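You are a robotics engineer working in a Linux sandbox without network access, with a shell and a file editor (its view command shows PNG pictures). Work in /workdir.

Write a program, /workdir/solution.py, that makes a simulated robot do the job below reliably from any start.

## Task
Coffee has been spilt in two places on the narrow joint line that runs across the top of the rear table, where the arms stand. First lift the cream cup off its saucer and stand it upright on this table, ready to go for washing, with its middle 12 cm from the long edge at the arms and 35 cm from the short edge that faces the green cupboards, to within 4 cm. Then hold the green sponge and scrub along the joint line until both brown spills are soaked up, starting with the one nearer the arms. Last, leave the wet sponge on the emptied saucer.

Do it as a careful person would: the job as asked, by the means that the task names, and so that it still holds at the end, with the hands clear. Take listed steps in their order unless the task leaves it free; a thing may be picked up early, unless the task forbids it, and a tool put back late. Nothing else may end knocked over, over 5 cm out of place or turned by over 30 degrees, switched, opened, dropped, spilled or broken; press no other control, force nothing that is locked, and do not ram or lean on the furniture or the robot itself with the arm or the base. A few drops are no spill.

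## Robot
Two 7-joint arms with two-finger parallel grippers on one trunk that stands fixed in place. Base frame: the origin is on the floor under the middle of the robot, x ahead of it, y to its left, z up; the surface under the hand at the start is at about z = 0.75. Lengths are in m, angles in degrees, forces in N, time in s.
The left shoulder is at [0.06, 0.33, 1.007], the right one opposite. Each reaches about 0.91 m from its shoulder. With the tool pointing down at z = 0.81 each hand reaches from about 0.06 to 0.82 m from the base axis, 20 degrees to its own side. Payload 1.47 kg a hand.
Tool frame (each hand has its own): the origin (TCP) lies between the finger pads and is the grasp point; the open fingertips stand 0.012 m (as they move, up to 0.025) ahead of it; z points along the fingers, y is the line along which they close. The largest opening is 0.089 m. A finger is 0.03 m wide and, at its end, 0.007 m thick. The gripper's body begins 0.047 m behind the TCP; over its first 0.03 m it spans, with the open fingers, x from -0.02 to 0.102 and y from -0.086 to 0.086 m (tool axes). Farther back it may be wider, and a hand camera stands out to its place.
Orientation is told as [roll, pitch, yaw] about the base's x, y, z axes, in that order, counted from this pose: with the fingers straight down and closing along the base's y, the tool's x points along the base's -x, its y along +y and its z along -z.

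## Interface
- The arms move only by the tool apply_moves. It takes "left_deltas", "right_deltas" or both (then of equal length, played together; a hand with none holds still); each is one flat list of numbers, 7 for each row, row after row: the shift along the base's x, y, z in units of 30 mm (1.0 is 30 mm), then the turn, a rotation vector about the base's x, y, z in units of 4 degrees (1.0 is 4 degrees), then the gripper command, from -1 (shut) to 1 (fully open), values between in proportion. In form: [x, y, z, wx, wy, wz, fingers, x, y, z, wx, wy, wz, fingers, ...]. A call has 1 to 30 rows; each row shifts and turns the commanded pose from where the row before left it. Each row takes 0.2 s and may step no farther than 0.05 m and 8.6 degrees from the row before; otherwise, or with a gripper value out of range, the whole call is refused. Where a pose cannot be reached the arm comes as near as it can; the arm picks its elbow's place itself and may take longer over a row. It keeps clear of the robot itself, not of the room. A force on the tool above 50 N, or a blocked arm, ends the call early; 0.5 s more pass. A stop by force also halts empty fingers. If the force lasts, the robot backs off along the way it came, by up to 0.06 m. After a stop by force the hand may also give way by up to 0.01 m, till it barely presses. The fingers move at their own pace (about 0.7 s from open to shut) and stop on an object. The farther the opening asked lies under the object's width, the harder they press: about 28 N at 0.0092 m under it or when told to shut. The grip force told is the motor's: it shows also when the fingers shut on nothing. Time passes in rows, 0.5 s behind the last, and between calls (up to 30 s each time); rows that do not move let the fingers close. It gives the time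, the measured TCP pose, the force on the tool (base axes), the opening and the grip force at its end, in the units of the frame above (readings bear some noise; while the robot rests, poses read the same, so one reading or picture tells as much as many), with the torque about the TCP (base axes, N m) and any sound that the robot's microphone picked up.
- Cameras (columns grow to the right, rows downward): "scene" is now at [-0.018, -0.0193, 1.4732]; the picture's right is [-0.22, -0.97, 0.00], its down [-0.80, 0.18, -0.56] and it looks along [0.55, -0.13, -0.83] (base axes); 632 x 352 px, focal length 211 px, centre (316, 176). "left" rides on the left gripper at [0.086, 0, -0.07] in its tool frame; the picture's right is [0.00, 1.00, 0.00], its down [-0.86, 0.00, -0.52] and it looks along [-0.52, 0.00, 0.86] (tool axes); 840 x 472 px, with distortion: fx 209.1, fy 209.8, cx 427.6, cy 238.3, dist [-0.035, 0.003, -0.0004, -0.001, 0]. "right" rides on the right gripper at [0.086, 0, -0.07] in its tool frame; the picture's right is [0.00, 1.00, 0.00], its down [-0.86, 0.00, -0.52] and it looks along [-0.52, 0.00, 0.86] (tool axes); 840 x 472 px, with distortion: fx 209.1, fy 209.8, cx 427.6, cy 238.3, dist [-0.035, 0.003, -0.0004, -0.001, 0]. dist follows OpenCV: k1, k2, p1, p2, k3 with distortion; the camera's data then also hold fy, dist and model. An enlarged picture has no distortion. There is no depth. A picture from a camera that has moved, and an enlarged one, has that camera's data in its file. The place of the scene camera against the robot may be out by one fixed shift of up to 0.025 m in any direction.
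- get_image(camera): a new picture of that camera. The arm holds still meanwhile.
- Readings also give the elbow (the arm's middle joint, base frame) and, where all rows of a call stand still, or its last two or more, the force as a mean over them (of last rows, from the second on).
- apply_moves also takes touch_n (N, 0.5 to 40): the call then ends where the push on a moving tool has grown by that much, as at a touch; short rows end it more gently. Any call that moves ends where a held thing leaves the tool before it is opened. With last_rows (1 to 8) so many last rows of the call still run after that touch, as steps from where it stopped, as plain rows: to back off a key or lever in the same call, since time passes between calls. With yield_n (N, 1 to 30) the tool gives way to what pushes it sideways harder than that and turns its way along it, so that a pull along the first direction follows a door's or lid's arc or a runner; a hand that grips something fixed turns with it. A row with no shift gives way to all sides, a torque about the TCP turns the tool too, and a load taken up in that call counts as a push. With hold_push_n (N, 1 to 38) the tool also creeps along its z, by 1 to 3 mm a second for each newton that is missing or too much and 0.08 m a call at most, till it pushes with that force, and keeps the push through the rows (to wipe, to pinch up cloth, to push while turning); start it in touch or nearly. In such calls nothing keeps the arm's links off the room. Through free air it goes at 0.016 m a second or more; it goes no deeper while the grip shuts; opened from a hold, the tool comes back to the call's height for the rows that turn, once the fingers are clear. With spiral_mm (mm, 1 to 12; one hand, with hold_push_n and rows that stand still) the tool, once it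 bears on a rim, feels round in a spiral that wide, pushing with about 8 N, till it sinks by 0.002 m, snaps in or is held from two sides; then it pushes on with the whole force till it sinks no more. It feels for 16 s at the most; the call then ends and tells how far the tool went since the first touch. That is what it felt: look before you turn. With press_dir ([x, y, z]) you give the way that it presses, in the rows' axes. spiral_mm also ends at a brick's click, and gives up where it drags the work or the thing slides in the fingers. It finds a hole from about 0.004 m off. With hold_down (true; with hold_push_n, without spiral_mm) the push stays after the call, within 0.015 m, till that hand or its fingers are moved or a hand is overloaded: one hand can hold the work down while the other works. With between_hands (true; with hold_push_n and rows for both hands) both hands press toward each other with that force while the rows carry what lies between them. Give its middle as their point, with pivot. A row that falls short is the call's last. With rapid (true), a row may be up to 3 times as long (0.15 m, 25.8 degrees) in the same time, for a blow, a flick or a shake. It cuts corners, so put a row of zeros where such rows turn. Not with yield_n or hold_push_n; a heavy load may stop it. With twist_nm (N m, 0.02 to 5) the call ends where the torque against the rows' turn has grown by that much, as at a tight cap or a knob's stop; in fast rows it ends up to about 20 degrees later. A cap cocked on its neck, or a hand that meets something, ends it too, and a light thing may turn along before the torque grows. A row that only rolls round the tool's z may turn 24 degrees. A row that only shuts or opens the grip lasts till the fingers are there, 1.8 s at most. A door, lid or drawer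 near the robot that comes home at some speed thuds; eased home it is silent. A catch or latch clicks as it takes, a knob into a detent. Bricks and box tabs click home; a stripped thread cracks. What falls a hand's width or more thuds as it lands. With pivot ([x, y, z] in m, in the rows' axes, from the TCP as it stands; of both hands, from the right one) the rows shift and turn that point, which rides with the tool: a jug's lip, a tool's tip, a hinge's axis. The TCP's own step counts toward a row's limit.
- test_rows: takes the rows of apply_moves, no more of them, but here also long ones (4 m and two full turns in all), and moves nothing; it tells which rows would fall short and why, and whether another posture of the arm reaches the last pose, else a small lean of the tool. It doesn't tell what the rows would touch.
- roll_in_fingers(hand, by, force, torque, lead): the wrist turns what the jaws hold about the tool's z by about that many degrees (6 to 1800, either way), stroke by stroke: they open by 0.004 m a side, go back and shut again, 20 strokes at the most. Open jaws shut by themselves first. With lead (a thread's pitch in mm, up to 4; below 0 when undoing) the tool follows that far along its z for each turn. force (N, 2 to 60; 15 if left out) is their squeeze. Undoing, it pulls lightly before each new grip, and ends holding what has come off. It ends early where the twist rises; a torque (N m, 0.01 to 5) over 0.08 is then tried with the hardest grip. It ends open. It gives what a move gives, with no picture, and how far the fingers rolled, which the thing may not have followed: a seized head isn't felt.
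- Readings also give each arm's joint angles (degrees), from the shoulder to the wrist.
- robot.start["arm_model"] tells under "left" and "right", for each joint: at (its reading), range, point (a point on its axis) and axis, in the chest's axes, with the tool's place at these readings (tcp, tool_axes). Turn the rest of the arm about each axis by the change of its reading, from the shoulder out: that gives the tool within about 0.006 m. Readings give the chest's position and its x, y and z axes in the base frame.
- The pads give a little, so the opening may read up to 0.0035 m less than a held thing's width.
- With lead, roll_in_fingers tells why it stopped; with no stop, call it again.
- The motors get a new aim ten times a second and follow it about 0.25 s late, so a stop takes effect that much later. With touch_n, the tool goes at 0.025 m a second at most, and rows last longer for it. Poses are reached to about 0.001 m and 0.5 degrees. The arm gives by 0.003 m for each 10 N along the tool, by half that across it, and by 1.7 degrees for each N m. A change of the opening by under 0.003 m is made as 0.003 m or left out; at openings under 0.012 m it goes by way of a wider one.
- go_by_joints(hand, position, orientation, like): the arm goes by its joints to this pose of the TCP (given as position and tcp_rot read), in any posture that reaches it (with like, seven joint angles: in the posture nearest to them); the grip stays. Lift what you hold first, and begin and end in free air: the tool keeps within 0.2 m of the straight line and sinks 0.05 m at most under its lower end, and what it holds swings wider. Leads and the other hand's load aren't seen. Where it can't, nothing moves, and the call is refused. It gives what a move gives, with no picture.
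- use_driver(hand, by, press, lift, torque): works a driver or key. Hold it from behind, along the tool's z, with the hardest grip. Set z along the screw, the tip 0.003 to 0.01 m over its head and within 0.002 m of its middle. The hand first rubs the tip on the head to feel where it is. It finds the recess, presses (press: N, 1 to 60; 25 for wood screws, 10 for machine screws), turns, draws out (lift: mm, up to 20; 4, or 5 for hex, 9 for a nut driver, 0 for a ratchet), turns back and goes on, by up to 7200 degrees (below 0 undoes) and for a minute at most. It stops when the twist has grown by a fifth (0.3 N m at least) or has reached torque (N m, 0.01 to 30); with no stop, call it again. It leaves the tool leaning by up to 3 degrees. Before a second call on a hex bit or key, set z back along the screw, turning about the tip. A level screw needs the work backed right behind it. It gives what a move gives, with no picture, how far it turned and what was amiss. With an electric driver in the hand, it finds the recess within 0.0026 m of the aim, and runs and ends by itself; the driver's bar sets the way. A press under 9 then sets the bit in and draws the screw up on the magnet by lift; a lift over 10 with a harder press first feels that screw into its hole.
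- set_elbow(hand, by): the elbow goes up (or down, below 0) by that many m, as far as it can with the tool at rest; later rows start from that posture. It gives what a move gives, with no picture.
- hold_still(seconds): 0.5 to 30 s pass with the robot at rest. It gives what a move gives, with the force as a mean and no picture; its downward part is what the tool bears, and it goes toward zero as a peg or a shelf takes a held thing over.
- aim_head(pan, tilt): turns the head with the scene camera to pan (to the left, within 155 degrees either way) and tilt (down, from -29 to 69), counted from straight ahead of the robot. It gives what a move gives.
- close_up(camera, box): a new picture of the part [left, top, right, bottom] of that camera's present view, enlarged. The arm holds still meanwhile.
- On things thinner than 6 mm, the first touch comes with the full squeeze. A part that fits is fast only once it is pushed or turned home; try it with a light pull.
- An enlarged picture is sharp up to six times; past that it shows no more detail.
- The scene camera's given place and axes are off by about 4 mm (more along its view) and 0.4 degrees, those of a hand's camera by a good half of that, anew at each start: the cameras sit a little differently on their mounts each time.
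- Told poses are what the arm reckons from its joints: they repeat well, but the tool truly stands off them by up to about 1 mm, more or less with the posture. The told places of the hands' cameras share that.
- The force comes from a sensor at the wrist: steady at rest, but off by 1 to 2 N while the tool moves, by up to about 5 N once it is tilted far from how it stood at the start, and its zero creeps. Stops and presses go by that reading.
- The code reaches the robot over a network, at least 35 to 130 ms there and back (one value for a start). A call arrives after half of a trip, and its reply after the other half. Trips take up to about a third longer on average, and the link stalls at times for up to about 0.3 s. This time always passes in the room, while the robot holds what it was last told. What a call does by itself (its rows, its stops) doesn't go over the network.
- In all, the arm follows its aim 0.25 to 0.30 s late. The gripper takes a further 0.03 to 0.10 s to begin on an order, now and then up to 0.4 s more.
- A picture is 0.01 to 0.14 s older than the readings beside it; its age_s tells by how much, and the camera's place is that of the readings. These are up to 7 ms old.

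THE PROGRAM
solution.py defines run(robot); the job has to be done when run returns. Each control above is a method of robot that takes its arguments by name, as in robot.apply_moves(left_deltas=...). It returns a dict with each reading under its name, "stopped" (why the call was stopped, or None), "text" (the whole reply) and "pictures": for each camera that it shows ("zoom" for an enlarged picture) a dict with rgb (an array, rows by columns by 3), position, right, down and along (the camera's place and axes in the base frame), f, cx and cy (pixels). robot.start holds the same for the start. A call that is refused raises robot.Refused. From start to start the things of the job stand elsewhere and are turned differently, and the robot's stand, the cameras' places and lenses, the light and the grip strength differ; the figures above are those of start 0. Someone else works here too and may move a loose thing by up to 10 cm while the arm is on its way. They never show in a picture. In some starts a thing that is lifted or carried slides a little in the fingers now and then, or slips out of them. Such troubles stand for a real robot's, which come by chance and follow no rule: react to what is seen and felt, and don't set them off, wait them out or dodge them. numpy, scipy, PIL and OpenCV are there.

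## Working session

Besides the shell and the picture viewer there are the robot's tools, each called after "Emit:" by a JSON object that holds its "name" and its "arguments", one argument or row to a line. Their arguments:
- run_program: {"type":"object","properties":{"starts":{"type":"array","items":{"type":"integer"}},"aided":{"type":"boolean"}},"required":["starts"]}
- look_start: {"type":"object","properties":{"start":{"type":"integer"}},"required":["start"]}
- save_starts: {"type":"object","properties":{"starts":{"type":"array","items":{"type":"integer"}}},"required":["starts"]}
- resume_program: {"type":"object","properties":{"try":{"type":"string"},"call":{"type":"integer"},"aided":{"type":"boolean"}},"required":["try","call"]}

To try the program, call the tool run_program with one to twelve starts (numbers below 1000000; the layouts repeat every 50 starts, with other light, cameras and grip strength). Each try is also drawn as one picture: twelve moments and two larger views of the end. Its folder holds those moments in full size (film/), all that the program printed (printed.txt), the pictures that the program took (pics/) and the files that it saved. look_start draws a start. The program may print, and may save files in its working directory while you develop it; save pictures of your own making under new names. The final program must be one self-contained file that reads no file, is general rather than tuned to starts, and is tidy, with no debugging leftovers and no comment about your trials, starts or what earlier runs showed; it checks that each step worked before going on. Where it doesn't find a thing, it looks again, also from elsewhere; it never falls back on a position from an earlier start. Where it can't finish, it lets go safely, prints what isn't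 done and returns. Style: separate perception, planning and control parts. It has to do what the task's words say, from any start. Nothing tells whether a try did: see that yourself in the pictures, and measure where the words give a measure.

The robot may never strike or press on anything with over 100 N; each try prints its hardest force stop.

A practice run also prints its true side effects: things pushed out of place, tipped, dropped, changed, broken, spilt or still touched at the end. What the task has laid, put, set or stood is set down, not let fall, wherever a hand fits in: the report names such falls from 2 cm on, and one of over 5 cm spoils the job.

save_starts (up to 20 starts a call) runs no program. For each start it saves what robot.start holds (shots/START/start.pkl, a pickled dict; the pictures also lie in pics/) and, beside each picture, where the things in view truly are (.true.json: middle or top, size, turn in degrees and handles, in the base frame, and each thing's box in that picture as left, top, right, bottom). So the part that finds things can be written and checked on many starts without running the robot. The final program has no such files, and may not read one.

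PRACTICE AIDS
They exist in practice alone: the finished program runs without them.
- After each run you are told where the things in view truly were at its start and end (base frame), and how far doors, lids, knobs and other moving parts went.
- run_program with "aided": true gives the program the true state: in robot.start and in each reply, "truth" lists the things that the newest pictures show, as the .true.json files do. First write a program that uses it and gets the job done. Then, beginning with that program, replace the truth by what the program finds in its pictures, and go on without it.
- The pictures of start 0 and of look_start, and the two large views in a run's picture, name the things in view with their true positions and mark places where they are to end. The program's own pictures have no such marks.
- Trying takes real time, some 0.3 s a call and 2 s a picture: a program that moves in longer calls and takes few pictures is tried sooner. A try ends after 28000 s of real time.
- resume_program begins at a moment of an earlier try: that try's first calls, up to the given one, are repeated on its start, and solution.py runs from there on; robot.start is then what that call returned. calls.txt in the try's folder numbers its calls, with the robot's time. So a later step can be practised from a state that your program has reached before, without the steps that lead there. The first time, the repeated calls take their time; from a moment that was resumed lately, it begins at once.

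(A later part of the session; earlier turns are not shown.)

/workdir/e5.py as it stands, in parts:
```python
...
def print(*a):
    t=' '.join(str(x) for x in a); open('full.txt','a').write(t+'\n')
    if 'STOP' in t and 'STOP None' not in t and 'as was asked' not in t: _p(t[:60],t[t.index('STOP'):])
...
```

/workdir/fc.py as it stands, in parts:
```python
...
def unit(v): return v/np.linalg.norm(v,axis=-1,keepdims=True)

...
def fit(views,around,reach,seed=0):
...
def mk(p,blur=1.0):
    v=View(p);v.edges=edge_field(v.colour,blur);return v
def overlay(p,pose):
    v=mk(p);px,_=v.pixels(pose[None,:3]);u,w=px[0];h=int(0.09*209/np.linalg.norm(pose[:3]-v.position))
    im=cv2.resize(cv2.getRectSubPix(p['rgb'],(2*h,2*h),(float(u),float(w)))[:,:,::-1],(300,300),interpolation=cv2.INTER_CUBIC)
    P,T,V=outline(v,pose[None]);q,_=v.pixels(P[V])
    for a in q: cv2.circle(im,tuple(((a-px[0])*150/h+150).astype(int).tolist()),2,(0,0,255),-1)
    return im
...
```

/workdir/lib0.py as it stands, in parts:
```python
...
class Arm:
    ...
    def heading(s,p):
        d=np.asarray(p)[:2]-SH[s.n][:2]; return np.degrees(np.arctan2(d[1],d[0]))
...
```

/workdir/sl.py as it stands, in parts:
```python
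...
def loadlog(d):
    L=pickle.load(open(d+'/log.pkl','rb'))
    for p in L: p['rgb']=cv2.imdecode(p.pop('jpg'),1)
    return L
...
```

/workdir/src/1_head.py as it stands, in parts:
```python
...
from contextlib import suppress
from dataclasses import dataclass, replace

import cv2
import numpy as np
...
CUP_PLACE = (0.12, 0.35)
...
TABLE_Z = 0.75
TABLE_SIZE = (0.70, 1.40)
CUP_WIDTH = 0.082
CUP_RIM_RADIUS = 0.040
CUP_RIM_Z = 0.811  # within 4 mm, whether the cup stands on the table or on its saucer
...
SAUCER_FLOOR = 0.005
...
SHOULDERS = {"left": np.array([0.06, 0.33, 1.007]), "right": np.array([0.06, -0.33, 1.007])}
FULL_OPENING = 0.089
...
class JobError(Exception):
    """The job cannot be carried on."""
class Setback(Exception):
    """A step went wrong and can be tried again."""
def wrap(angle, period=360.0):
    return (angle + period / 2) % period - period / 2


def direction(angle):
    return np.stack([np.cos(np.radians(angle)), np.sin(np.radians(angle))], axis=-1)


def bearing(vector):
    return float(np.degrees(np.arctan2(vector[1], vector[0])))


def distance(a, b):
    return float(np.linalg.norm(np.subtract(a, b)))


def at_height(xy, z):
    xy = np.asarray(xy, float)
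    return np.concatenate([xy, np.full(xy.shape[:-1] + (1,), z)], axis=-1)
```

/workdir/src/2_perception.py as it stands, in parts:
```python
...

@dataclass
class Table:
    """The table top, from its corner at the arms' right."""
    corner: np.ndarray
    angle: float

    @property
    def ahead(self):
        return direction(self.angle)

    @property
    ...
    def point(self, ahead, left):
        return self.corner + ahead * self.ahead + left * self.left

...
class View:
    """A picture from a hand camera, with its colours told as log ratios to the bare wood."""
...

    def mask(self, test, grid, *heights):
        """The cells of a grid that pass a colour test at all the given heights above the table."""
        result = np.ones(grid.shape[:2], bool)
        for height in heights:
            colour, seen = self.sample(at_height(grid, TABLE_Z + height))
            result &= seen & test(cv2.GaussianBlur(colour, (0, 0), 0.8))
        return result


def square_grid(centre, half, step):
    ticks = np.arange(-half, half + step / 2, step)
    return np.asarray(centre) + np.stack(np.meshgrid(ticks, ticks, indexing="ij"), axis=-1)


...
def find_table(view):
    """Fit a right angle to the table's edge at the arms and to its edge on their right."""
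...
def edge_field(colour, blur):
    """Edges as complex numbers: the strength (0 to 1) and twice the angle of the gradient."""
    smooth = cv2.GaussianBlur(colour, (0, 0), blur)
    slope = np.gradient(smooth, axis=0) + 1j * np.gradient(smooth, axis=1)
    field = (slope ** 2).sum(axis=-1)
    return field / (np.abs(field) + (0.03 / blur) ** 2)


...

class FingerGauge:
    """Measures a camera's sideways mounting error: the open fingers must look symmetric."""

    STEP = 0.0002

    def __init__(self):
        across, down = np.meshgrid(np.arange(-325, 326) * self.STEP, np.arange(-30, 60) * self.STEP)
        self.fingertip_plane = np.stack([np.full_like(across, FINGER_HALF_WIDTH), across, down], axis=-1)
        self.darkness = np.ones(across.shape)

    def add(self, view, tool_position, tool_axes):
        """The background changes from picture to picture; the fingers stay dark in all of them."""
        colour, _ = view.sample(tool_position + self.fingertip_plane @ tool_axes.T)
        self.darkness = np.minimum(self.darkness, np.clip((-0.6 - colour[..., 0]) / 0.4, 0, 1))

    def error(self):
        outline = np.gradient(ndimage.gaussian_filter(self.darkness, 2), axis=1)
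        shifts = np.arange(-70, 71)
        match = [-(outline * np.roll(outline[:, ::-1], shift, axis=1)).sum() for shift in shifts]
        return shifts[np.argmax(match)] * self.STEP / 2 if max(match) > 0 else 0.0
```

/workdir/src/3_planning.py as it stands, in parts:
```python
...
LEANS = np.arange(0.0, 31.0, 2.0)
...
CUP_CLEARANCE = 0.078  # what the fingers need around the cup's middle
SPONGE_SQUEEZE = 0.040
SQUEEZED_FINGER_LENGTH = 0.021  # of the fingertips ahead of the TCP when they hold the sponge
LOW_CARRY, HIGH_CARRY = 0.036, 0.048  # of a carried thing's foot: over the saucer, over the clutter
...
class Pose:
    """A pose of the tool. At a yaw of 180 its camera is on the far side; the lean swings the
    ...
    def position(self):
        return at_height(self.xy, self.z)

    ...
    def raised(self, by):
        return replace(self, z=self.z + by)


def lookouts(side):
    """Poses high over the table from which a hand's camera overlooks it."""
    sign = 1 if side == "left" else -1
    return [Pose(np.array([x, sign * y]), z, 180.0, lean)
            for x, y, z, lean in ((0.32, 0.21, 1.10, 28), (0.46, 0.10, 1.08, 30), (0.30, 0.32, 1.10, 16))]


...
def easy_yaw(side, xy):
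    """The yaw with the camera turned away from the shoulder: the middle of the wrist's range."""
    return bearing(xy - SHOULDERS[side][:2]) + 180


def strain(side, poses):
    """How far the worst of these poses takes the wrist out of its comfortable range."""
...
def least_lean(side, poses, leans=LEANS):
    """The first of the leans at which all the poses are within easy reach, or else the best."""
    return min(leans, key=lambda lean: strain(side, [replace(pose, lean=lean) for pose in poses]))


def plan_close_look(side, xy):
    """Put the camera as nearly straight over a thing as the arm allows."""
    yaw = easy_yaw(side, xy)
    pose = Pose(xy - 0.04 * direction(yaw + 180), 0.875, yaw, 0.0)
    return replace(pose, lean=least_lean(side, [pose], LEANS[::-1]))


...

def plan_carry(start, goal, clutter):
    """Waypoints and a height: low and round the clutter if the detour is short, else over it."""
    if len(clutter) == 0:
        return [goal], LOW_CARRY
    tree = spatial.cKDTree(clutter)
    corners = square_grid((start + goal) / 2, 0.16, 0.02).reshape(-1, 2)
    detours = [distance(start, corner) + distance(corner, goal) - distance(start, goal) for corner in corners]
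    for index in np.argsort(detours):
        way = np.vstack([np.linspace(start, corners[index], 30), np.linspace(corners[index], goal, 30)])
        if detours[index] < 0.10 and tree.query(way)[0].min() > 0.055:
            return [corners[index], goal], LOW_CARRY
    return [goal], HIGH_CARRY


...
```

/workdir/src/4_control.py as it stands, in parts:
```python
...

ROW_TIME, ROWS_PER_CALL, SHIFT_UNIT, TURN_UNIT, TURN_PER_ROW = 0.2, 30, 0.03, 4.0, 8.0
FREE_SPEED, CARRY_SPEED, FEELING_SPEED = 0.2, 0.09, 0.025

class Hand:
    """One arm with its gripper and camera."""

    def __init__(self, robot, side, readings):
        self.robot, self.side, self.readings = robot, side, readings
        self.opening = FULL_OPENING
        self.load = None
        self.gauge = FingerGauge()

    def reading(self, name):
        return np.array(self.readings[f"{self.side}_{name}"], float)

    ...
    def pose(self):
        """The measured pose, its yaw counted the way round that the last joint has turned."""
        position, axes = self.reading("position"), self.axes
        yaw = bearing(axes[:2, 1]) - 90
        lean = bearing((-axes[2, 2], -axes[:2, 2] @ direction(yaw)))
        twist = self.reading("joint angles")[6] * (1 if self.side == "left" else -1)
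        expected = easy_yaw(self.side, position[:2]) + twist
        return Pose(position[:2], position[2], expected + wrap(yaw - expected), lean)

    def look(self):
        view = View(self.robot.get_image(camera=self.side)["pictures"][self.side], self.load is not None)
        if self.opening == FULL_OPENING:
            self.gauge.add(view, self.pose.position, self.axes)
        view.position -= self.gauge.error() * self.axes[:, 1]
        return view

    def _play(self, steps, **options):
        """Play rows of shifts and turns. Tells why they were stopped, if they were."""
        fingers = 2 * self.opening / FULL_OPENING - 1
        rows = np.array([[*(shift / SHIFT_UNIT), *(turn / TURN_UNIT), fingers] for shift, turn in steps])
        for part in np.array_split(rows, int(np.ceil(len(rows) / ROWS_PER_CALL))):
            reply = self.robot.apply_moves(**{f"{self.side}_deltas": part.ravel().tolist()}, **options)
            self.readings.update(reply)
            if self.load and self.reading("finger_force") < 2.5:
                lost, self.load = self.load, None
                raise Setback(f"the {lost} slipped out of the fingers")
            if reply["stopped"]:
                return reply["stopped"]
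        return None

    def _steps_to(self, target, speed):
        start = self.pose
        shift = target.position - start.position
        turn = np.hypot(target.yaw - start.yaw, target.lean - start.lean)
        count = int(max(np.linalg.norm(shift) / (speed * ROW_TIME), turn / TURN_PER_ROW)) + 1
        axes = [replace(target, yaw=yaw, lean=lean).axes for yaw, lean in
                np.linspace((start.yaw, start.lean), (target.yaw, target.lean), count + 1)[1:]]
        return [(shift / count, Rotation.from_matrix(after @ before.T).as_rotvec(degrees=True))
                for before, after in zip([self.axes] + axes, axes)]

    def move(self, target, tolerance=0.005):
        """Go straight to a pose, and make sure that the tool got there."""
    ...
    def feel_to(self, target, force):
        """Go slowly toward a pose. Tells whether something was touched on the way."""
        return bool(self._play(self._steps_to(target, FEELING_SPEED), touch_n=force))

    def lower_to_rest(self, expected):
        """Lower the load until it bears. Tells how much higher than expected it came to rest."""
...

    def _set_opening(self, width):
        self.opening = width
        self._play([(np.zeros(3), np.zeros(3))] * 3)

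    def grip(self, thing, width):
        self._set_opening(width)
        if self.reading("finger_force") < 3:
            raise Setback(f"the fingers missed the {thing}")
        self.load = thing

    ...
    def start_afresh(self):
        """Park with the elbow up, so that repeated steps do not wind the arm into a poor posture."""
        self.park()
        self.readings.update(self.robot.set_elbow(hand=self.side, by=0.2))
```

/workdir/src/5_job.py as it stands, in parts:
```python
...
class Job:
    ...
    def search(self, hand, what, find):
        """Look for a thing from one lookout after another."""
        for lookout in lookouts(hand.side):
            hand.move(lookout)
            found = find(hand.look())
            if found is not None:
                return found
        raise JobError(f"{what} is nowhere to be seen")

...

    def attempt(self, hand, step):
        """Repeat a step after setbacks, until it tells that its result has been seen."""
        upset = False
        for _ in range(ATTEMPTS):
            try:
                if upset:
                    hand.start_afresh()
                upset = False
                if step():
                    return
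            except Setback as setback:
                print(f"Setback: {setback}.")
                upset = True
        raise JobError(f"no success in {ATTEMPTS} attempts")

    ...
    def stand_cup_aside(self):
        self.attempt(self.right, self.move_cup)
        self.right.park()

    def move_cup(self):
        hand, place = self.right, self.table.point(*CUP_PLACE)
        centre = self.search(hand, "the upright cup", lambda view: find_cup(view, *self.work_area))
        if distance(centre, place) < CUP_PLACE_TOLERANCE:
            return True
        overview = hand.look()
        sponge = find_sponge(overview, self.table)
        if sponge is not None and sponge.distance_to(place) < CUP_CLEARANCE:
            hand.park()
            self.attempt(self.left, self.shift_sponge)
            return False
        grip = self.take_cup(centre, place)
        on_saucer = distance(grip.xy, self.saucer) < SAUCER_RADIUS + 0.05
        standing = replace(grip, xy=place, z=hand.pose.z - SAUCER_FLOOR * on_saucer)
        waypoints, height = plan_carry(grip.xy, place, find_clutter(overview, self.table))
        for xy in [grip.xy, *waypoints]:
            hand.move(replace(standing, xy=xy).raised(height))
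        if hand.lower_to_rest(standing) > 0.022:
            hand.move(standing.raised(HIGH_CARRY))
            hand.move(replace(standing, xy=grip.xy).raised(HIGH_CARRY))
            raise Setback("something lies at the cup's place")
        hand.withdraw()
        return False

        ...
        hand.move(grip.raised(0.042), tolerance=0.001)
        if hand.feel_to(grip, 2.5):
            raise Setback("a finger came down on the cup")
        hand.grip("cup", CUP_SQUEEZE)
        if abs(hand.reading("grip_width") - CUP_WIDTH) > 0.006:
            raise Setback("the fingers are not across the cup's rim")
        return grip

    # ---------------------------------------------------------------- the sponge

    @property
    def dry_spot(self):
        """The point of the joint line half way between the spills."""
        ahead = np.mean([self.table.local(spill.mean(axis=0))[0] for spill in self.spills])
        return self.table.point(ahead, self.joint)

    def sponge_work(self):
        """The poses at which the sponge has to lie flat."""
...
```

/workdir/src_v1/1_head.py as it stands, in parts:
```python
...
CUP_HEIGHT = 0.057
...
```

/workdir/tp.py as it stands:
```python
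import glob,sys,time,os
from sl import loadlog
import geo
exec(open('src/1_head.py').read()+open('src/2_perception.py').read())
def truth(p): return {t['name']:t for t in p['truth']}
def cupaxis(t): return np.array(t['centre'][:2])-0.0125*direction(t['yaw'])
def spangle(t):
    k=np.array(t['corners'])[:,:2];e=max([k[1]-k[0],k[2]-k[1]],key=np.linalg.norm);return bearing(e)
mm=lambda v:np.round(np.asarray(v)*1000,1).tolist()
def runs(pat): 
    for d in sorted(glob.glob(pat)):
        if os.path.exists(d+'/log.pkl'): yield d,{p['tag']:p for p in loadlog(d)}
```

Emit:
{"name": "resume_program", "arguments": {
  "try": "runs/011_start0",
  "call": 25,
  "aided": true
}}

```text
start 0: the program ran to its end; ended at 63 s after 17 calls; force stops 0; side effects: cup tipped; coffee cup was let fall 3 cm into its place; picture: runs/015_start0/film.png
truly, at the start (base frame, m): coffee cup middle [0.554, -0.083, 0.783], turned -55.0 degrees; rear table top [0.557, 0.15, 0.75], turned 90.0 degrees; sponge middle [0.441, 0.185, 0.766]; saucer middle [0.547, -0.073, 0.76], turned 90.0 degrees; glasses case lid middle [0.538, -0.228, 0.779], turned to -0.0 degrees (shut 0.0, open 95.0); glasses case middle [0.538, -0.228, 0.759], turned 114.0 degrees
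truly, at the end (base frame, m): coffee cup middle [0.42, -0.187, 0.78], turned -64.0 degrees; rear table top [0.557, 0.15, 0.75], turned 90.0 degrees; sponge middle [0.441, 0.185, 0.766]; saucer middle [0.547, -0.073, 0.76], turned 90.0 degrees; glasses case lid middle [0.538, -0.228, 0.779], turned to -0.0 degrees (shut 0.0, open 95.0); glasses case middle [0.538, -0.228, 0.759], turned 114.0 degrees; glass pebble middle [0.226, 0.385, 0.753], turned -110.0 degrees; plastic wrapping film middle [0.458, 0.53, 0.754], its own corners [[0.62, 0.476, 0.758], [0.542, 0.679, 0.754], [0.304, 0.574, 0.762], [0.375, 0.421, 0.782]], 90% lying open
truly, parts that move: glasses case lid turns from 0 (shut) to 95 (open) degrees: -0 at the start, -0 to -0 on the way, -0 at the end
774]], 'moves': 'turns', 'axis': [0.41, -0.91, 0.0], 'pivot': [0.509, -0.241, 0.768], 'now': -0.0, 'shut_open': [0.0, 95.0]}, {'name': 'glasses case', 'centre': [0.538, -0.228, 0.759], 'size': [0.15, 0.06, 0.018], 'yaw': 114.0, 'tilt': 0, 'foot_top_z': [0.75, 0.768]}, {'name': 'glass pebble', 'centre': [0.268, 0.454, 0.753], 'size': [0.018, 0.017, 0.006], 'yaw': -70.0, 'tilt': 0, 'foot_top_z': [0.75, 0.756]}, {'name': 'glass pebble', 'centre': [0.226, 0.385, 0.753], 'size': [0.018, 0.017, 0.006], 'yaw': -110.0, 'tilt': 0, 'foot_top_z': [0.75, 0.756]}, {'name': 'plastic wrapping film', 'centre': [0.458, 0.53, 0.754], 'corners': [[0.304, 0.574, 0.762], [0.367, 0.422, 0.774], [0.62, 0.476, 0.758], [0.542, 0.679, 0.754]], 'top_z': 0.782, 'own_corners': [[0.62, 0.476, 0.758], [0.542, 0.679, 0.754], [0.304, 0.574, 0.762], [0.375, 0.421, 0.782]], 'lies_open': 0.9}], 'pictures': {}}
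{'stopped': None, 'text': 'every row is in reach', 'every row is in reach': '', 'truth': [{'name': 'coffee cup', 'centre': [0.42, -0.187, 0.78], 'size': [0.108, 0.082, 0.057], 'yaw': -64.0, 'tilt': 80, 'foot_top_z': [0.712, 0.848]}, {'name': 'rear table', 'top': [0.557, 0.15, 0.75], 'size': [1.4, 0.692], 'yaw': 90.0}, {'name': 'sponge', 'centre': [0.441, 0.185, 0.766], 'corners': [[0.397, 0.216, 0.779], [0.396, 0.156, 0.753], [0.485, 0.154, 0.753], [0.486, 0.214, 0.767]], 'top_z': 0.782}, {'name': 'saucer', 'centre': [0.547, -0.073, 0.76], 'size': [0.136, 0.133, 0.021], 'yaw': 90.0, 'tilt': 0, 'foot_top_z': [0.75, 0.771]}, {'name': 'glasses case lid', 'centre': [0.538, -0.228, 0.779], 'handles': [[0.564, -0.216, 0.774]], 'moves': 'turns', 'axis': [0.41, -0.91, 0.0], 'pivot': [0.509, -0.241, 0.768], 'now': -0.0, 'shut_open': [0.0, 95.0]}, {'name': 'glasses case', 'centre': [0.538, -0.228, 0.759], 'size': [0.15, 0.06, 0.018], 'yaw': 114.0, 'tilt': 0, 'foot_top_z': [0.75, 0.768]}, {'name': 'glass pebble', 'centre': [0.268, 0.454, 0.753], 'size': [0.018, 0.017, 0.006], 'yaw': -70.0, 'tilt': 0, 'foot_top_z': [0.75, 0.756]}, {'name': 'glass pebble', 'centre': [0.226, 0.385, 0.753], 'size': [0.018, 0.017, 0.006], 'yaw': -110.0, 'tilt': 0, 'foot_top_z': [0.75, 0.756]}, {'name': 'plastic wrapping film', 'centre': [0.458, 0.53, 0.754], 'corners': [[0.304, 0.574, 0.762], [0.367, 0.422, 0.774], [0.62, 0.476, 0.758], [0.542, 0.679, 0.754]], 'top_z': 0.782, 'own_corners': [[0.62, 0.476, 0.758], [0.542, 0.679, 0.754], [0.304, 0.574, 0.762], [0.375, 0.421, 0.782]], 'lies_open': 0.9}], 'pictures': {}}
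```

```bash
cd /workdir && cat > fc2.py <<'EOF'
from fc import *
import fc
np.set_printoptions(suppress=True,precision=3)
def sets():
    for d in ('012_start2','013_start8','014_start9','015_start0'):
        L=loadlog('runs/'+d);yield d,L[:3],L[4:8],truth(L[0])['coffee cup']
if __name__=='__main__':
    ims=[]
    for d,far,near,t in sets():
        tb=find_table(View(far[0]));wa=(tb.point(0.3,0.5),0.42);print(d,t['centre'],t['tilt'])
        for seed in range(3):
            t0=time.time();b,s,k=fit([mk(p) for p in far],*wa,seed);print('  far',b,round(s,2),round(time.time()-t0,1),end='')
            b2,s,k=fit([mk(p,1.2) for p in near],b[:2],0.06,seed);print('  near',b2,round(s,2))
        ims+=[overlay(p,b) for p in far[:2]]+[overlay(p,b2) for p in near]
    cv2.imwrite('pics/b.png',np.vstack([np.hstack(ims[i:i+6]) for i in range(0,len(ims),6)]))
EOF
python3 fc2.py
```

```text
012_start2 [0.511, -0.034, 0.787] 80
  far [  0.522  -0.046   0.787 196.226  23.707] 0.54 7.2  near [  0.516  -0.017   0.781 179.631   7.284] 0.53
  far [  0.522  -0.046   0.788 196.216  23.827] 0.54 7.2  near [ 0.505 -0.022  0.796 23.519 80.733] 0.67
  far [  0.522  -0.046   0.788 196.162  23.803] 0.54 7.3  near [ 0.505 -0.022  0.796 23.696 80.652] 0.67
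013_start8 [0.498, -0.12, 0.78] 80
  far [  0.496  -0.106   0.787 209.259  80.988] 0.76 6.7  near [  0.495  -0.107   0.787 210.649  79.834] 0.82
  far [  0.496  -0.106   0.787 209.169  81.069] 0.76 6.5  near [  0.494  -0.106   0.787 209.71   79.752] 0.82
  far [  0.496  -0.106   0.787 209.162  80.796] 0.76 8.3  near [  0.494  -0.106   0.787 209.724  79.75 ] 0.82
014_start9 [0.458, -0.13, 0.778] 51
  far [  0.452  -0.122   0.785 246.108  52.856] 0.88 5.2  near [  0.453  -0.122   0.785 242.971  51.53 ] 0.82
  far [  0.452  -0.122   0.785 246.125  52.836] 0.88 5.6  near [  0.454  -0.122   0.785 242.813  51.732] 0.82
  far [  0.452  -0.122   0.785 246.198  52.96 ] 0.88 6.6  near [  0.454  -0.122   0.785 243.003  51.666] 0.82
015_start0 [0.42, -0.187, 0.78] 80
  far [  0.414  -0.177   0.787 212.851  78.261] 0.78 7.0  near [  0.414  -0.177   0.787 212.77   79.072] 0.79
  far [  0.414  -0.176   0.787 213.184  78.238] 0.78 7.5  near [  0.414  -0.178   0.787 212.894  79.05 ] 0.79
  far [  0.414  -0.176   0.787 213.254  78.192] 0.78 8.2  near [  0.414  -0.178   0.787 212.739  79.079] 0.79
```

View /workdir/pics/b.png

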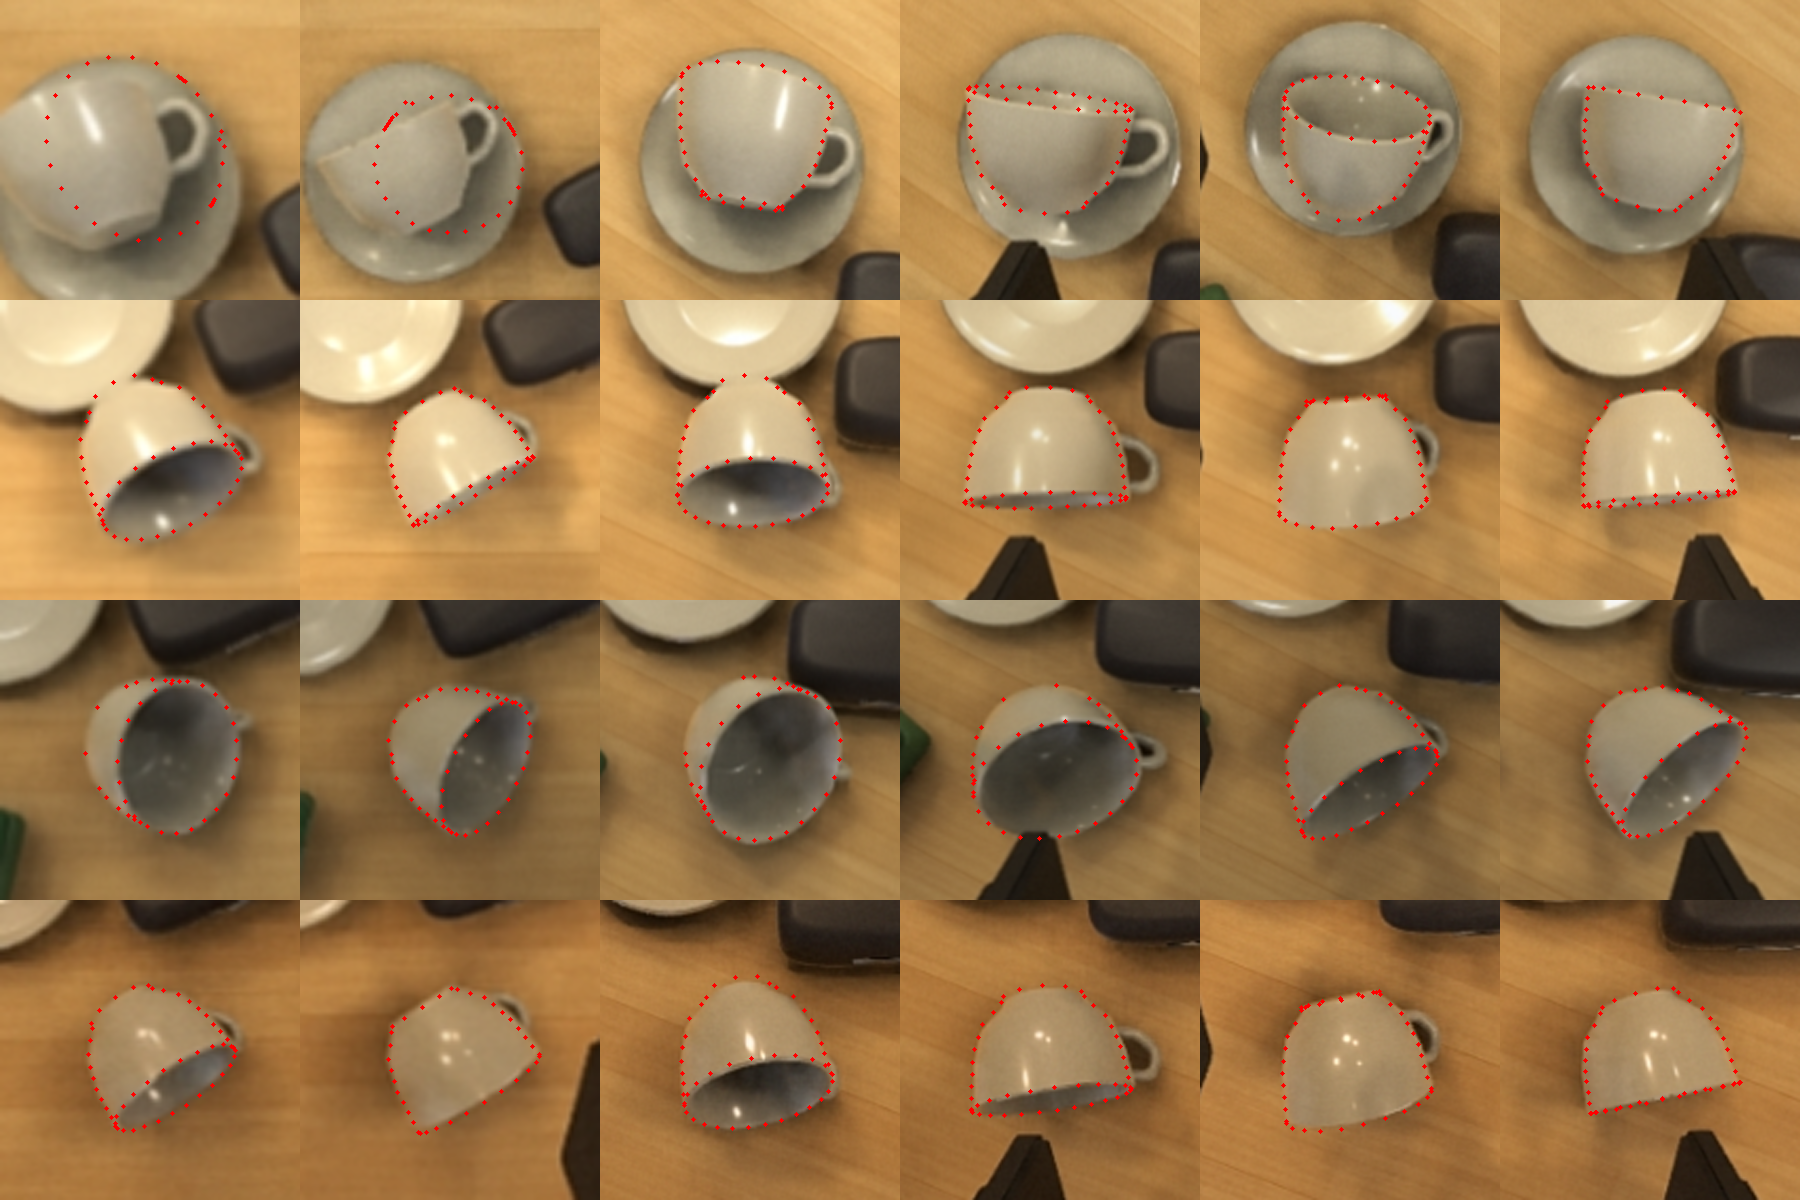

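```bash
cd /workdir && python3 - <<'EOF'
def sub(f,a,b):
    s=open(f).read();assert s.count(a)==1,(f,a,s.count(a));open(f,'w').write(s.replace(a,b))
H,P,L,C,J=['src/'+x for x in('1_head.py','2_perception.py','3_planning.py','4_control.py','5_job.py')]
sub(H,'from dataclasses import dataclass, replace\n','from dataclasses import dataclass, replace\nfrom functools import cached_property\n')
sub(H,'CUP_WIDTH = 0.082\n','''CUP_WIDTH, CUP_HEIGHT = 0.082, 0.057
CUP_PROFILE = np.array([(0.0, 0.005, 0.012, 0.030, 0.057), (0.022, 0.024, 0.032, 0.038, 0.0405)])  # z, radius
HANDLE_MIDDLE, HANDLE_RADIUS = (0.005, 0.050), 0.0125  # from the cup's middle: up, outward
''')
sub(H,'''def at_height(''','''def unit(vectors):
    return vectors / np.linalg.norm(vectors, axis=-1, keepdims=True)


def tilted(heading, tilt):
    """Unit vectors that lean from the upright toward a heading."""
    up, out = np.moveaxis(direction(tilt)[..., None], -2, 0)
    return np.concatenate([out * direction(heading), up], axis=-1)


def at_height(''')
sub(P,'''@dataclass
class Sponge:''','''@dataclass
class LooseCup:
    """The cup in any attitude: its mouth leans by the tilt toward the heading."""
    middle: np.ndarray
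    heading: float
    tilt: float


@dataclass
class Sponge:''')
sub(P,'''    def mask(self, test,''','''    @cached_property
    def edges(self):
        return edge_field(self.colour, 1.2)

    def edge_match(self, points, tangents):
        """How well the picture's edges run along short lines in space: up to 1, and 0 where unseen."""
        pixels, seen = self.pixels(points)
        run = (self.pixels(points + 0.001 * tangents)[0] - pixels) @ np.array([1j, 1])
        edges = ndimage.map_coordinates(self.edges, np.moveaxis(pixels[..., ::-1], -1, 0), order=1)
        return -(edges * np.exp(-2j * np.angle(run))).real * seen

    def mask(self, test,''')
sub(P,'''class FingerGauge:''','''def outline_match(view, poses):
    """How well the picture shows the cup's outline at poses given as x, y, z, heading and tilt."""
    axis = tilted(poses[..., 3], poses[..., 4])[..., None, :]
    foot = poses[..., None, :3] - axis * CUP_HEIGHT / 2
    eye = view.position - foot
    eye_height = (eye * axis).sum(axis=-1, keepdims=True)
    toward = unit(eye - eye_height * axis)
    across = np.cross(axis, toward)
    height = np.linspace(0.002, CUP_HEIGHT, 10)[:, None]
    radius = np.interp(height, *CUP_PROFILE)
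    flare = np.gradient(radius, height[:, 0], axis=0)
    # The cosine of the angle round the axis at which the line of sight grazes the wall.
    grazing = (radius + flare * (eye_height - height)) / (eye * toward).sum(axis=-1, keepdims=True)
    lines = []
    for sign in (1, -1):
        out = grazing * toward + sign * np.sqrt(np.maximum(1 - grazing ** 2, 0)) * across
        points = foot + height * axis + radius * out
        lines.append((points, unit(np.cross(out - flare * axis, view.position - points)), np.abs(grazing) < 1))
    for end, count, facing in ((0, 12, eye_height < 0), (-1, 24, eye_height > CUP_HEIGHT)):
        cos, sin = direction(np.arange(count) * 360 / count).T[..., None]
        out = cos * toward + sin * across
        visible = facing | (cos > grazing[..., [end], :])
        lines.append((foot + height[end] * axis + radius[end] * out, np.cross(axis, out), visible))
    points, tangents, visible = (np.concatenate(parts, axis=-2) for parts in zip(*lines))
    return (view.edge_match(points, tangents) * visible[..., 0]).sum(axis=-1) / visible.sum(axis=(-2, -1))


def find_loose_cup(views, around, reach, least_match):
    """Fit the cup's outline to several views, by hill climbing from every heading and three tilts."""
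    grid = square_grid(around, reach, 0.004)
    china = np.sum([view.mask(is_china, grid, 0.03) for view in views], axis=0) >= 2
    places = grid[ndimage.binary_erosion(china, iterations=2)]
    if len(places) == 0:
        return None
    chance = np.random.default_rng(0)
    attitudes = np.array([(heading, tilt) for heading in range(0, 360, 15) for tilt in (5.0, 50.0, 80.0)])
    poses = np.empty((len(attitudes), 400, 5))
    poses[..., :2] = chance.choice(places, poses.shape[:2])
    poses[..., 2] = chance.uniform(TABLE_Z + 0.025, TABLE_Z + 0.05, poses.shape[:2])
    poses[..., 3:] = attitudes[:, None]
    for spread in np.geomspace(1.0, 0.1, 14):
        up, out = np.moveaxis(direction(poses[..., 4:]), -1, 0)
        lowest = TABLE_Z + (up * (CUP_HEIGHT / 2 - CUP_PROFILE[0]) + np.abs(out) * CUP_PROFILE[1]).max(axis=-1)
        poses[..., 2] = np.clip(poses[..., 2], lowest, lowest + 0.015)
        match = np.mean([outline_match(view, poses) for view in views], axis=0)
        best = poses[np.arange(len(poses)), match.argmax(axis=1)]
        steps = chance.normal(0.0, (0.003, 0.003, 0.003, 6.0, 6.0), (len(best), 30, 5))
        poses = best[:, None] + spread * steps * np.linspace(0.0, 1.5, 30)[:, None]
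    *middle, heading, tilt = best[match.max(axis=1).argmax()]
    if match.max() < least_match:
        return None
    return LooseCup(np.array(middle), heading + 180 * (tilt < 0), abs(tilt))


def find_loose_handle(views, cup):
    """The direction in which the handle stands out from a cup that lies tilted."""
    axis, level = tilted(cup.heading, cup.tilt), at_height(direction(cup.heading + 90), 0.0)
    outward = (direction(np.arange(0.0, 360.0, 3.0)) @ np.array([level, np.cross(axis, level)]))[:, None]
    cos, sin = direction(np.arange(-90.0, 91.0, 15.0)).T[..., None]
    middle = cup.middle + HANDLE_MIDDLE[0] * axis + HANDLE_MIDDLE[1] * outward
    match = sum(view.edge_match(middle + (HANDLE_RADIUS + flank) * (cos * outward + sin * axis),
                                cos * axis - sin * outward) for view in views for flank in (-0.003, 0.003))
    above_table = middle[:, 0, 2] > TABLE_Z + 0.005
    return outward[np.argmax(match.sum(axis=1) * above_table), 0]


class FingerGauge:''')
EOF
cat > fc3.py <<'EOF'
from tp import *
np.set_printoptions(suppress=True,precision=3)
for d in ('012_start2','013_start8','014_start9','015_start0'):
    L=loadlog('runs/'+d);far=[View(p) for p in L[:3]];near=[View(p) for p in L[4:8]];t=truth(L[0])['coffee cup']
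    tb=find_table(far[0]);wa=(tb.point(0.3,0.5),0.42);print(d,t['centre'],t['tilt'],t['yaw'])
    sc=lambda V,c:np.mean([outline_match(v,np.array([[*c.middle,c.heading,c.tilt]])) for v in V]).round(2)
    t0=time.time();c=find_loose_cup(far,*wa,0);print('  far',c,sc(far,c),round(time.time()-t0,1))
    c=find_loose_cup(near,c.middle[:2],0.08,0);h=find_loose_handle(near,c);print('  near',c,sc(near,c),h,round(bearing(h)))
for d in ('010_start54','010_start111','010_start59'):
    L=loadlog('runs/'+d);far=[View(L[i]) for i in(0,2,5)];t=truth(L[0])['coffee cup'];tb=find_table(far[0]);wa=(tb.point(0.3,0.5),0.42)
    c=find_loose_cup(far,*wa,0);print(d,cupaxis(t),c,sc(far,c))
EOF
python3 fc3.py
```

```text
012_start2 [0.511, -0.034, 0.787] 80 -62.0
  far LooseCup(middle=array([ 0.51 , -0.015,  0.789]), heading=np.float64(-1.8435616291855215), tilt=np.float64(32.69541629419853)) 0.55 6.9
  near LooseCup(middle=array([ 0.505, -0.022,  0.795]), heading=np.float64(24.515708001620016), tilt=np.float64(80.34937258081958)) 0.64 [ 0.442 -0.824 -0.353] -62
013_start8 [0.498, -0.12, 0.78] 80 -67.0
  far LooseCup(middle=array([ 0.495, -0.107,  0.787]), heading=np.float64(210.2198940315248), tilt=np.float64(80.5942942915154)) 0.76 5.1
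  near LooseCup(middle=array([ 0.495, -0.107,  0.787]), heading=np.float64(211.06829666133862), tilt=np.float64(79.55066699341309)) 0.81 [ 0.369 -0.789 -0.492] -65
014_start9 [0.458, -0.13, 0.778] 51 -57.0
  far LooseCup(middle=array([ 0.453, -0.122,  0.786]), heading=np.float64(246.48394643852131), tilt=np.float64(53.61749792011665)) 0.89 6.6
  near LooseCup(middle=array([ 0.454, -0.122,  0.785]), heading=np.float64(242.7237096268682), tilt=np.float64(52.16631651755411)) 0.82 [ 0.43  -0.71  -0.558] -59
015_start0 [0.42, -0.187, 0.78] 80 -64.0
  far LooseCup(middle=array([ 0.414, -0.176,  0.787]), heading=np.float64(212.4733970175091), tilt=np.float64(80.2991074056644)) 0.79 4.5
  near LooseCup(middle=array([ 0.414, -0.178,  0.787]), heading=np.float64(212.6404125214506), tilt=np.float64(79.26523936885607)) 0.77 [ 0.367 -0.761 -0.535] -64
010_start54 [ 0.691 -0.111] LooseCup(middle=array([ 0.69 , -0.113,  0.784]), heading=np.float64(120.02266352751496), tilt=np.float64(9.506626989209376)) 0.74
010_start111 [0.647 0.027] LooseCup(middle=array([0.644, 0.032, 0.784]), heading=np.float64(14.372792948945193), tilt=np.float64(1.2364488790510706)) 0.83
010_start59 [ 0.562 -0.023] LooseCup(middle=array([ 0.563, -0.019,  0.788]), heading=np.float64(204.52345779005094), tilt=np.float64(16.53298847723533)) 0.85
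```

```bash
cd /workdir && python3 - <<'EOF'
def sub(f,a,b):
    s=open(f).read();assert s.count(a)==1,(f,a,s.count(a));open(f,'w').write(s.replace(a,b))
H,P,L,C,J=['src/'+x for x in('1_head.py','2_perception.py','3_planning.py','4_control.py','5_job.py')]
sub(H,'from functools import cached_property\n','from functools import cached_property\nfrom itertools import product\n')
sub(P,'return LooseCup(np.array(middle), heading + 180 * (tilt < 0), abs(tilt))','return LooseCup(np.array(middle), float(heading + 180 * (tilt < 0)), float(abs(tilt)))')
sub(L,'''def plan_close_look(side, xy):
    """Put the camera as nearly straight over a thing as the arm allows."""
    yaw = easy_yaw(side, xy)
    pose = Pose(xy - 0.04 * direction(yaw + 180), 0.875, yaw, 0.0)
    return replace(pose, lean=least_lean(side, [pose], LEANS[::-1]))
''','''def plan_close_look(side, xy, z=0.875):
    """Put the camera as nearly straight over a point as the arm allows."""
    yaw = easy_yaw(side, xy)
    pose = Pose(xy - 0.04 * direction(yaw + 180), z, yaw, 0.0)
    return replace(pose, lean=least_lean(side, [pose], LEANS[::-1]))


def plan_look_around(side, xy):
    bearings = easy_yaw(side, xy) + np.arange(0, 360, 90)
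    return [plan_close_look(side, xy + offset, 0.93) for offset in 0.09 * direction(bearings)]
''')
sub(L,'''def plan_carry(''','''def plan_righting(cup, handle, stands):
    """Ways to stand a fallen cup on one of the stands, the easiest first: an arm and its poses.

    The fingers pinch the wall opposite the handle. They close along a level line, about which the
    cup is then turned upright. The tool may lean only a little toward the side of its camera.
    """
    axis, level = tilted(cup.heading, cup.tilt), direction(cup.heading + 90)
    wall = -np.sign(handle[:2] @ level) * (CUP_RIM_RADIUS - 0.001) * level
    rim = cup.middle + axis * CUP_HEIGHT / 2 + at_height(wall, 0.0)
    options = []
    for side, facing, slope, stand, swing in product(SHOULDERS, (1, -1), range(10, 61, 5), stands, (0, 45, -45)):
        slant = cup.tilt - slope
        lean, last_lean = facing * slope, max(-facing * slant, -STEEPEST_BACK_LEAN)
        left_over = abs(last_lean + facing * slant)
        if lean < -STEEPEST_BACK_LEAN or not 0 <= slant <= 56 or left_over > 12:
            continue
        easy = easy_yaw(side, rim[:2])
        yaw = easy + wrap(cup.heading + 90 - 90 * facing - easy)
        back = tilted(cup.heading, slope)
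        point = rim + 0.009 * back + 0.005 * np.tan(np.radians(slant)) * tilted(cup.heading, cup.tilt + 90)
        start = point + 0.045 * back
        grip, ready = Pose(point[:2], point[2], yaw, lean), Pose(start[:2], start[2], yaw, lean)
        turned = replace(grip, z=CUP_RIM_Z + HIGH_CARRY, lean=last_lean)
        last_yaw = easy_yaw(side, stand[:2]) + swing
        turn = Rotation.from_matrix(replace(turned, yaw=last_yaw).axes @ grip.axes.T)
        last = stand + (0, 0, CUP_HEIGHT / 2) + turn.apply(point - cup.middle)
        standing = Pose(last[:2], last[2], last_yaw, last_lean)
        poses = [replace(ready, z=0.92), ready, grip, grip.raised(0.035), turned,
                 replace(standing, z=turned.z), standing]
        cost = (1e3 * strain(side, poses) + 0.3 * abs(yaw - easy) + 0.1 * abs(last_yaw - yaw) + 0.1 * abs(swing)
                + 2 * left_over + 0.3 * abs(slope - slant))
        options.append((cost, side, poses))
    return [option[1:] for option in sorted(options, key=lambda option: option[0])]


def plan_carry(''')
sub(L,'SPONGE_SQUEEZE = 0.040\n','WALL_OPENING, STEEPEST_BACK_LEAN = 0.034, 28\nSPONGE_SQUEEZE = 0.040\n')

sub(C,'ROW_TIME, ROWS_PER_CALL, SHIFT_UNIT, TURN_UNIT, TURN_PER_ROW = 0.2, 30, 0.03, 4.0, 8.0','ROW_TIME, SHIFT_UNIT, TURN_UNIT = 0.2, 0.03, 4.0\nROWS_PER_CALL, TURN_PER_ROW = 21, 8.0  # under half a turn for each call, so that the yaw can be followed')
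sub(C,'''class Hand:
''','''def steps_between(start, target, count, start_axes=None):
    """Equal shifts and turns that lead from one pose to another."""
    axes = [replace(target, yaw=yaw, lean=lean).axes
            for yaw, lean in np.linspace((start.yaw, start.lean), (target.yaw, target.lean), count + 1)]
    if start_axes is not None:
        axes[0] = start_axes
    return [((target.position - start.position) / count, Rotation.from_matrix(after @ before.T).as_rotvec(degrees=True))
            for before, after in zip(axes, axes[1:])]


class Hand:
''')
sub(C,'''        self.gauge = FingerGauge()
''','''        self.gauge = FingerGauge()
        twist = self.reading("joint angles")[6] * (1 if side == "left" else -1)
        self.last_yaw = easy_yaw(side, self.reading("position")[:2]) + twist
''')
sub(C,'''        """The measured pose, its yaw counted the way round that the last joint has turned."""''','''        """The measured pose, its yaw counted on through whole turns as the wrist winds up."""''')
sub(C,'''        twist = self.reading("joint angles")[6] * (1 if self.side == "left" else -1)
        expected = easy_yaw(self.side, position[:2]) + twist
        return Pose(position[:2], position[2], expected + wrap(yaw - expected), lean)
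''','''        return Pose(position[:2], position[2], self.last_yaw + wrap(yaw - self.last_yaw), lean)
''')
sub(C,'''    def _play(self, steps, **options):
        """Play rows of shifts and turns. Tells why they were stopped, if they were."""
        fingers = 2 * self.opening / FULL_OPENING - 1
        rows = np.array([[*(shift / SHIFT_UNIT), *(turn / TURN_UNIT), fingers] for shift, turn in steps])
        for part in np.array_split(rows, int(np.ceil(len(rows) / ROWS_PER_CALL))):
            reply = self.robot.apply_moves(**{f"{self.side}_deltas": part.ravel().tolist()}, **options)
            self.readings.update(reply)
            if self.load and self.reading("finger_force") < 2.5:
''','''    def look_from(self, pose):
        self.move(pose)
        return self.look()

    def _rows(self, steps):
        fingers = 2 * self.opening / FULL_OPENING - 1
        rows = [[*(shift / SHIFT_UNIT), *(turn / TURN_UNIT), fingers] for shift, turn in steps]
        return {f"{self.side}_deltas": np.ravel(rows).tolist()}

    def can_follow(self, poses):
        steps = [step for start, target in zip([self.pose] + poses, poses) for step in steps_between(start, target, 4)]
        return "every row is in reach" in self.robot.test_rows(**self._rows(steps))["text"]

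    @property
    def feels_load(self):
        return self.reading("finger_force") > 2.5 and self.reading("grip_width") > 0.001

    def _play(self, steps, **options):
        """Play shifts and turns. Tells why they were stopped, if they were."""
        for part in np.array_split(np.array(steps), int(np.ceil(len(steps) / ROWS_PER_CALL))):
            reply = self.robot.apply_moves(**self._rows(part), **options)
            self.readings.update(reply)
            self.last_yaw = self.pose.yaw
            if self.load and not self.feels_load:
''')
sub(C,'''        shift = target.position - start.position
        turn = np.hypot(target.yaw - start.yaw, target.lean - start.lean)
        count = int(max(np.linalg.norm(shift) / (speed * ROW_TIME), turn / TURN_PER_ROW)) + 1
        axes = [replace(target, yaw=yaw, lean=lean).axes for yaw, lean in
                np.linspace((start.yaw, start.lean), (target.yaw, target.lean), count + 1)[1:]]
        return [(shift / count, Rotation.from_matrix(after @ before.T).as_rotvec(degrees=True))
                for before, after in zip([self.axes] + axes, axes)]
''','''        turn = np.hypot(target.yaw - start.yaw, target.lean - start.lean)
        count = int(max(distance(start.position, target.position) / (speed * ROW_TIME), turn / TURN_PER_ROW)) + 1
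        return steps_between(start, target, count, self.axes)
''')
s=open(C).read().replace('_set_opening','set_opening').replace('if self.reading("finger_force") < 3:','if not self.feels_load:');open(C,'w').write(s)

sub(J,'''            hand.move(lookout)
            found = find(hand.look())
            if found is not None:
                return found
        raise JobError(f"{what} is nowhere to be seen")''','''            found = find(hand.look_from(lookout))
            if found is not None:
                return found
        raise Setback(f"{what} is nowhere to be seen")''')
sub(J,'''    def attempt(self, hand, step):
        """Repeat a step after setbacks, until it tells that its result has been seen."""''','''    def attempt(self, step, remedy=None):
        """Repeat a step until it tells that its result has been seen. The remedy follows a setback."""''')
sub(J,'''                if upset:
                    hand.start_afresh()
''','''                if upset:
                    for hand in sorted((self.left, self.right), key=lambda hand: hand.pose.z):
                        hand.start_afresh()
                    if remedy:
                        remedy()
''')
sub(J,'self.attempt(self.right, self.move_cup)','self.attempt(self.move_cup, remedy=self.stand_cup_up)')
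s=open(J).read().replace('self.attempt(self.left, ','self.attempt(');open(J,'w').write(s)
sub(J,'''    # ---------------------------------------------------------------- the sponge
''','''    def stand_cup_up(self):
        """See how the cup has come to rest, and stand it up again if it has tipped over."""
        views = [self.right.look_from(pose) for pose in lookouts("right")]
        cup = find_loose_cup(views, *self.work_area, least_match=0.4)
        if cup is not None:
            views = [self.right.look_from(pose) for pose in plan_look_around("right", cup.middle[:2])]
            cup = find_loose_cup(views, cup.middle[:2], 0.08, least_match=0.55)
        if cup is None or cup.tilt < 15:
            return
        self.right.start_afresh()
        stands = [at_height(self.table.point(*CUP_PLACE), TABLE_Z), at_height(self.saucer, TABLE_Z + SAUCER_FLOOR)]
        for side, poses in plan_righting(cup, find_loose_handle(views, cup), stands)[:80]:
            hand = self.left if side == "left" else self.right
            if hand.can_follow(poses):
                break
        else:
            raise JobError("the fallen cup is out of both arms' reach")
        above, ready, grip, *carry, standing = poses
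        hand.move(above)
        hand.set_opening(WALL_OPENING)
        hand.move(ready)
        if hand.feel_to(grip, 3.0):
            raise Setback("a finger met something on its way into the cup")
        hand.grip("cup", 0.0)
        for pose in carry:
            hand.move(pose)
        hand.lower_to_rest(standing)
        hand.start_afresh()

    # ---------------------------------------------------------------- the sponge
''')
EOF
cat > src/x_resume.py <<'EOF'

def run(robot):
    job=Job(robot)
    job.table=job.search(job.right,'t',find_table)
    job.saucer=np.array([t for t in robot.start['truth'] or robot.get_image(camera='right')['truth'] if t['name']=='saucer'][0]['centre'][:2])
    cf=Hand.can_follow;n=[0]
    def can(s,p):
        r=cf(s,p);n[0]+=1
        if r: print(n[0],s.side,'yaw %.0f lean %.0f -> %.0f %.0f'%(p[2].yaw,p[2].lean,p[-1].yaw,p[-1].lean),p[-1].xy.round(2))
        return r
    Hand.can_follow=can
    try:
        job.stand_cup_up()
    except (Setback,JobError) as e: print(e)
EOF
sed -i "s/robot.start\['truth'\] or robot.get_image/robot.get_image/" src/x_resume.py
cat src/[1-5]_*.py src/x_resume.py src/dev.py | grep -v '^FINAL_ZOOM' > solution.py; python3 -c "import solution"; python3 - <<'EOF'
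exec(open('/workdir/solution.py').read())
np.set_printoptions(suppress=True,precision=3)
c=LooseCup(np.array([0.495,-0.107,0.787]),211.,79.5)
o=plan_righting(c,np.array([0.369,-0.789,-0.492]),[np.array([0.31,-0.12,0.75]),np.array([0.591,-0.051,0.755])]);print(len(o))
print(o[0][0]);[print(p.xy,round(p.z,3),round(p.yaw),round(p.lean)) for p in o[0][1]]
EOF
```

```text
72
right
[ 0.415 -0.11 ] 0.92 211 50
[ 0.415 -0.11 ] 0.824 211 50
[ 0.445 -0.092] 0.795 211 50
[ 0.445 -0.092] 0.83 211 50
[ 0.445 -0.092] 0.859 211 -28
[ 0.285 -0.09 ] 0.859 220 -28
[ 0.285 -0.09 ] 0.815 220 -28
```

Emit:
{"name": "resume_program", "arguments": {
  "try": "runs/011_start8",
  "call": 31,
  "aided": true
}}

```text
start 8: the program ran to its end; ended at 119 s after 35 calls; force stops 0; side effects: none; picture: runs/016_start8/film.png
truly, at the start (base frame, m): coffee cup middle [0.598, -0.061, 0.783], turned -55.0 degrees; rear table top [0.557, 0.25, 0.75], turned 90.0 degrees; sponge middle [0.283, 0.131, 0.766]; saucer middle [0.591, -0.051, 0.76], turned 90.0 degrees; glasses case lid middle [0.583, -0.205, 0.779], turned to -0.0 degrees (shut 0.0, open 95.0); glasses case middle [0.583, -0.205, 0.759], turned 114.0 degrees; glass pebble middle [0.289, 0.499, 0.753], turned 130.0 degrees; kitchen roll middle [0.819, 0.238, 0.862], turned 90.0 degrees; glass pebble middle [0.248, 0.531, 0.753], turned -150.0 degrees; plastic wrapping film middle [0.458, 0.63, 0.754], its own corners [[0.62, 0.576, 0.758], [0.542, 0.779, 0.754], [0.304, 0.674, 0.762], [0.375, 0.521, 0.782]], 90% lying open
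truly, at the end (base frame, m): coffee cup middle [0.296, -0.126, 0.778], turned -92.0 degrees; rear table top [0.557, 0.25, 0.75], turned 90.0 degrees; sponge middle [0.283, 0.131, 0.766]; saucer middle [0.591, -0.051, 0.76], turned 90.0 degrees; plastic wrapping film middle [0.458, 0.63, 0.754], its own corners [[0.62, 0.576, 0.758], [0.542, 0.779, 0.754], [0.304, 0.674, 0.762], [0.375, 0.521, 0.782]], 90% lying open; glasses case lid middle [0.583, -0.205, 0.779], turned to -0.0 degrees (shut 0.0, open 95.0); glasses case middle [0.583, -0.205, 0.759], turned 114.0 degrees
truly, parts that move: glasses case lid turns from 0 (shut) to 95 (open) degrees: -0 at the start, -0 to -0 on the way, -0 at the end
1 right yaw 208 lean 55 -> 220 -25 [ 0.29 -0.09]
```

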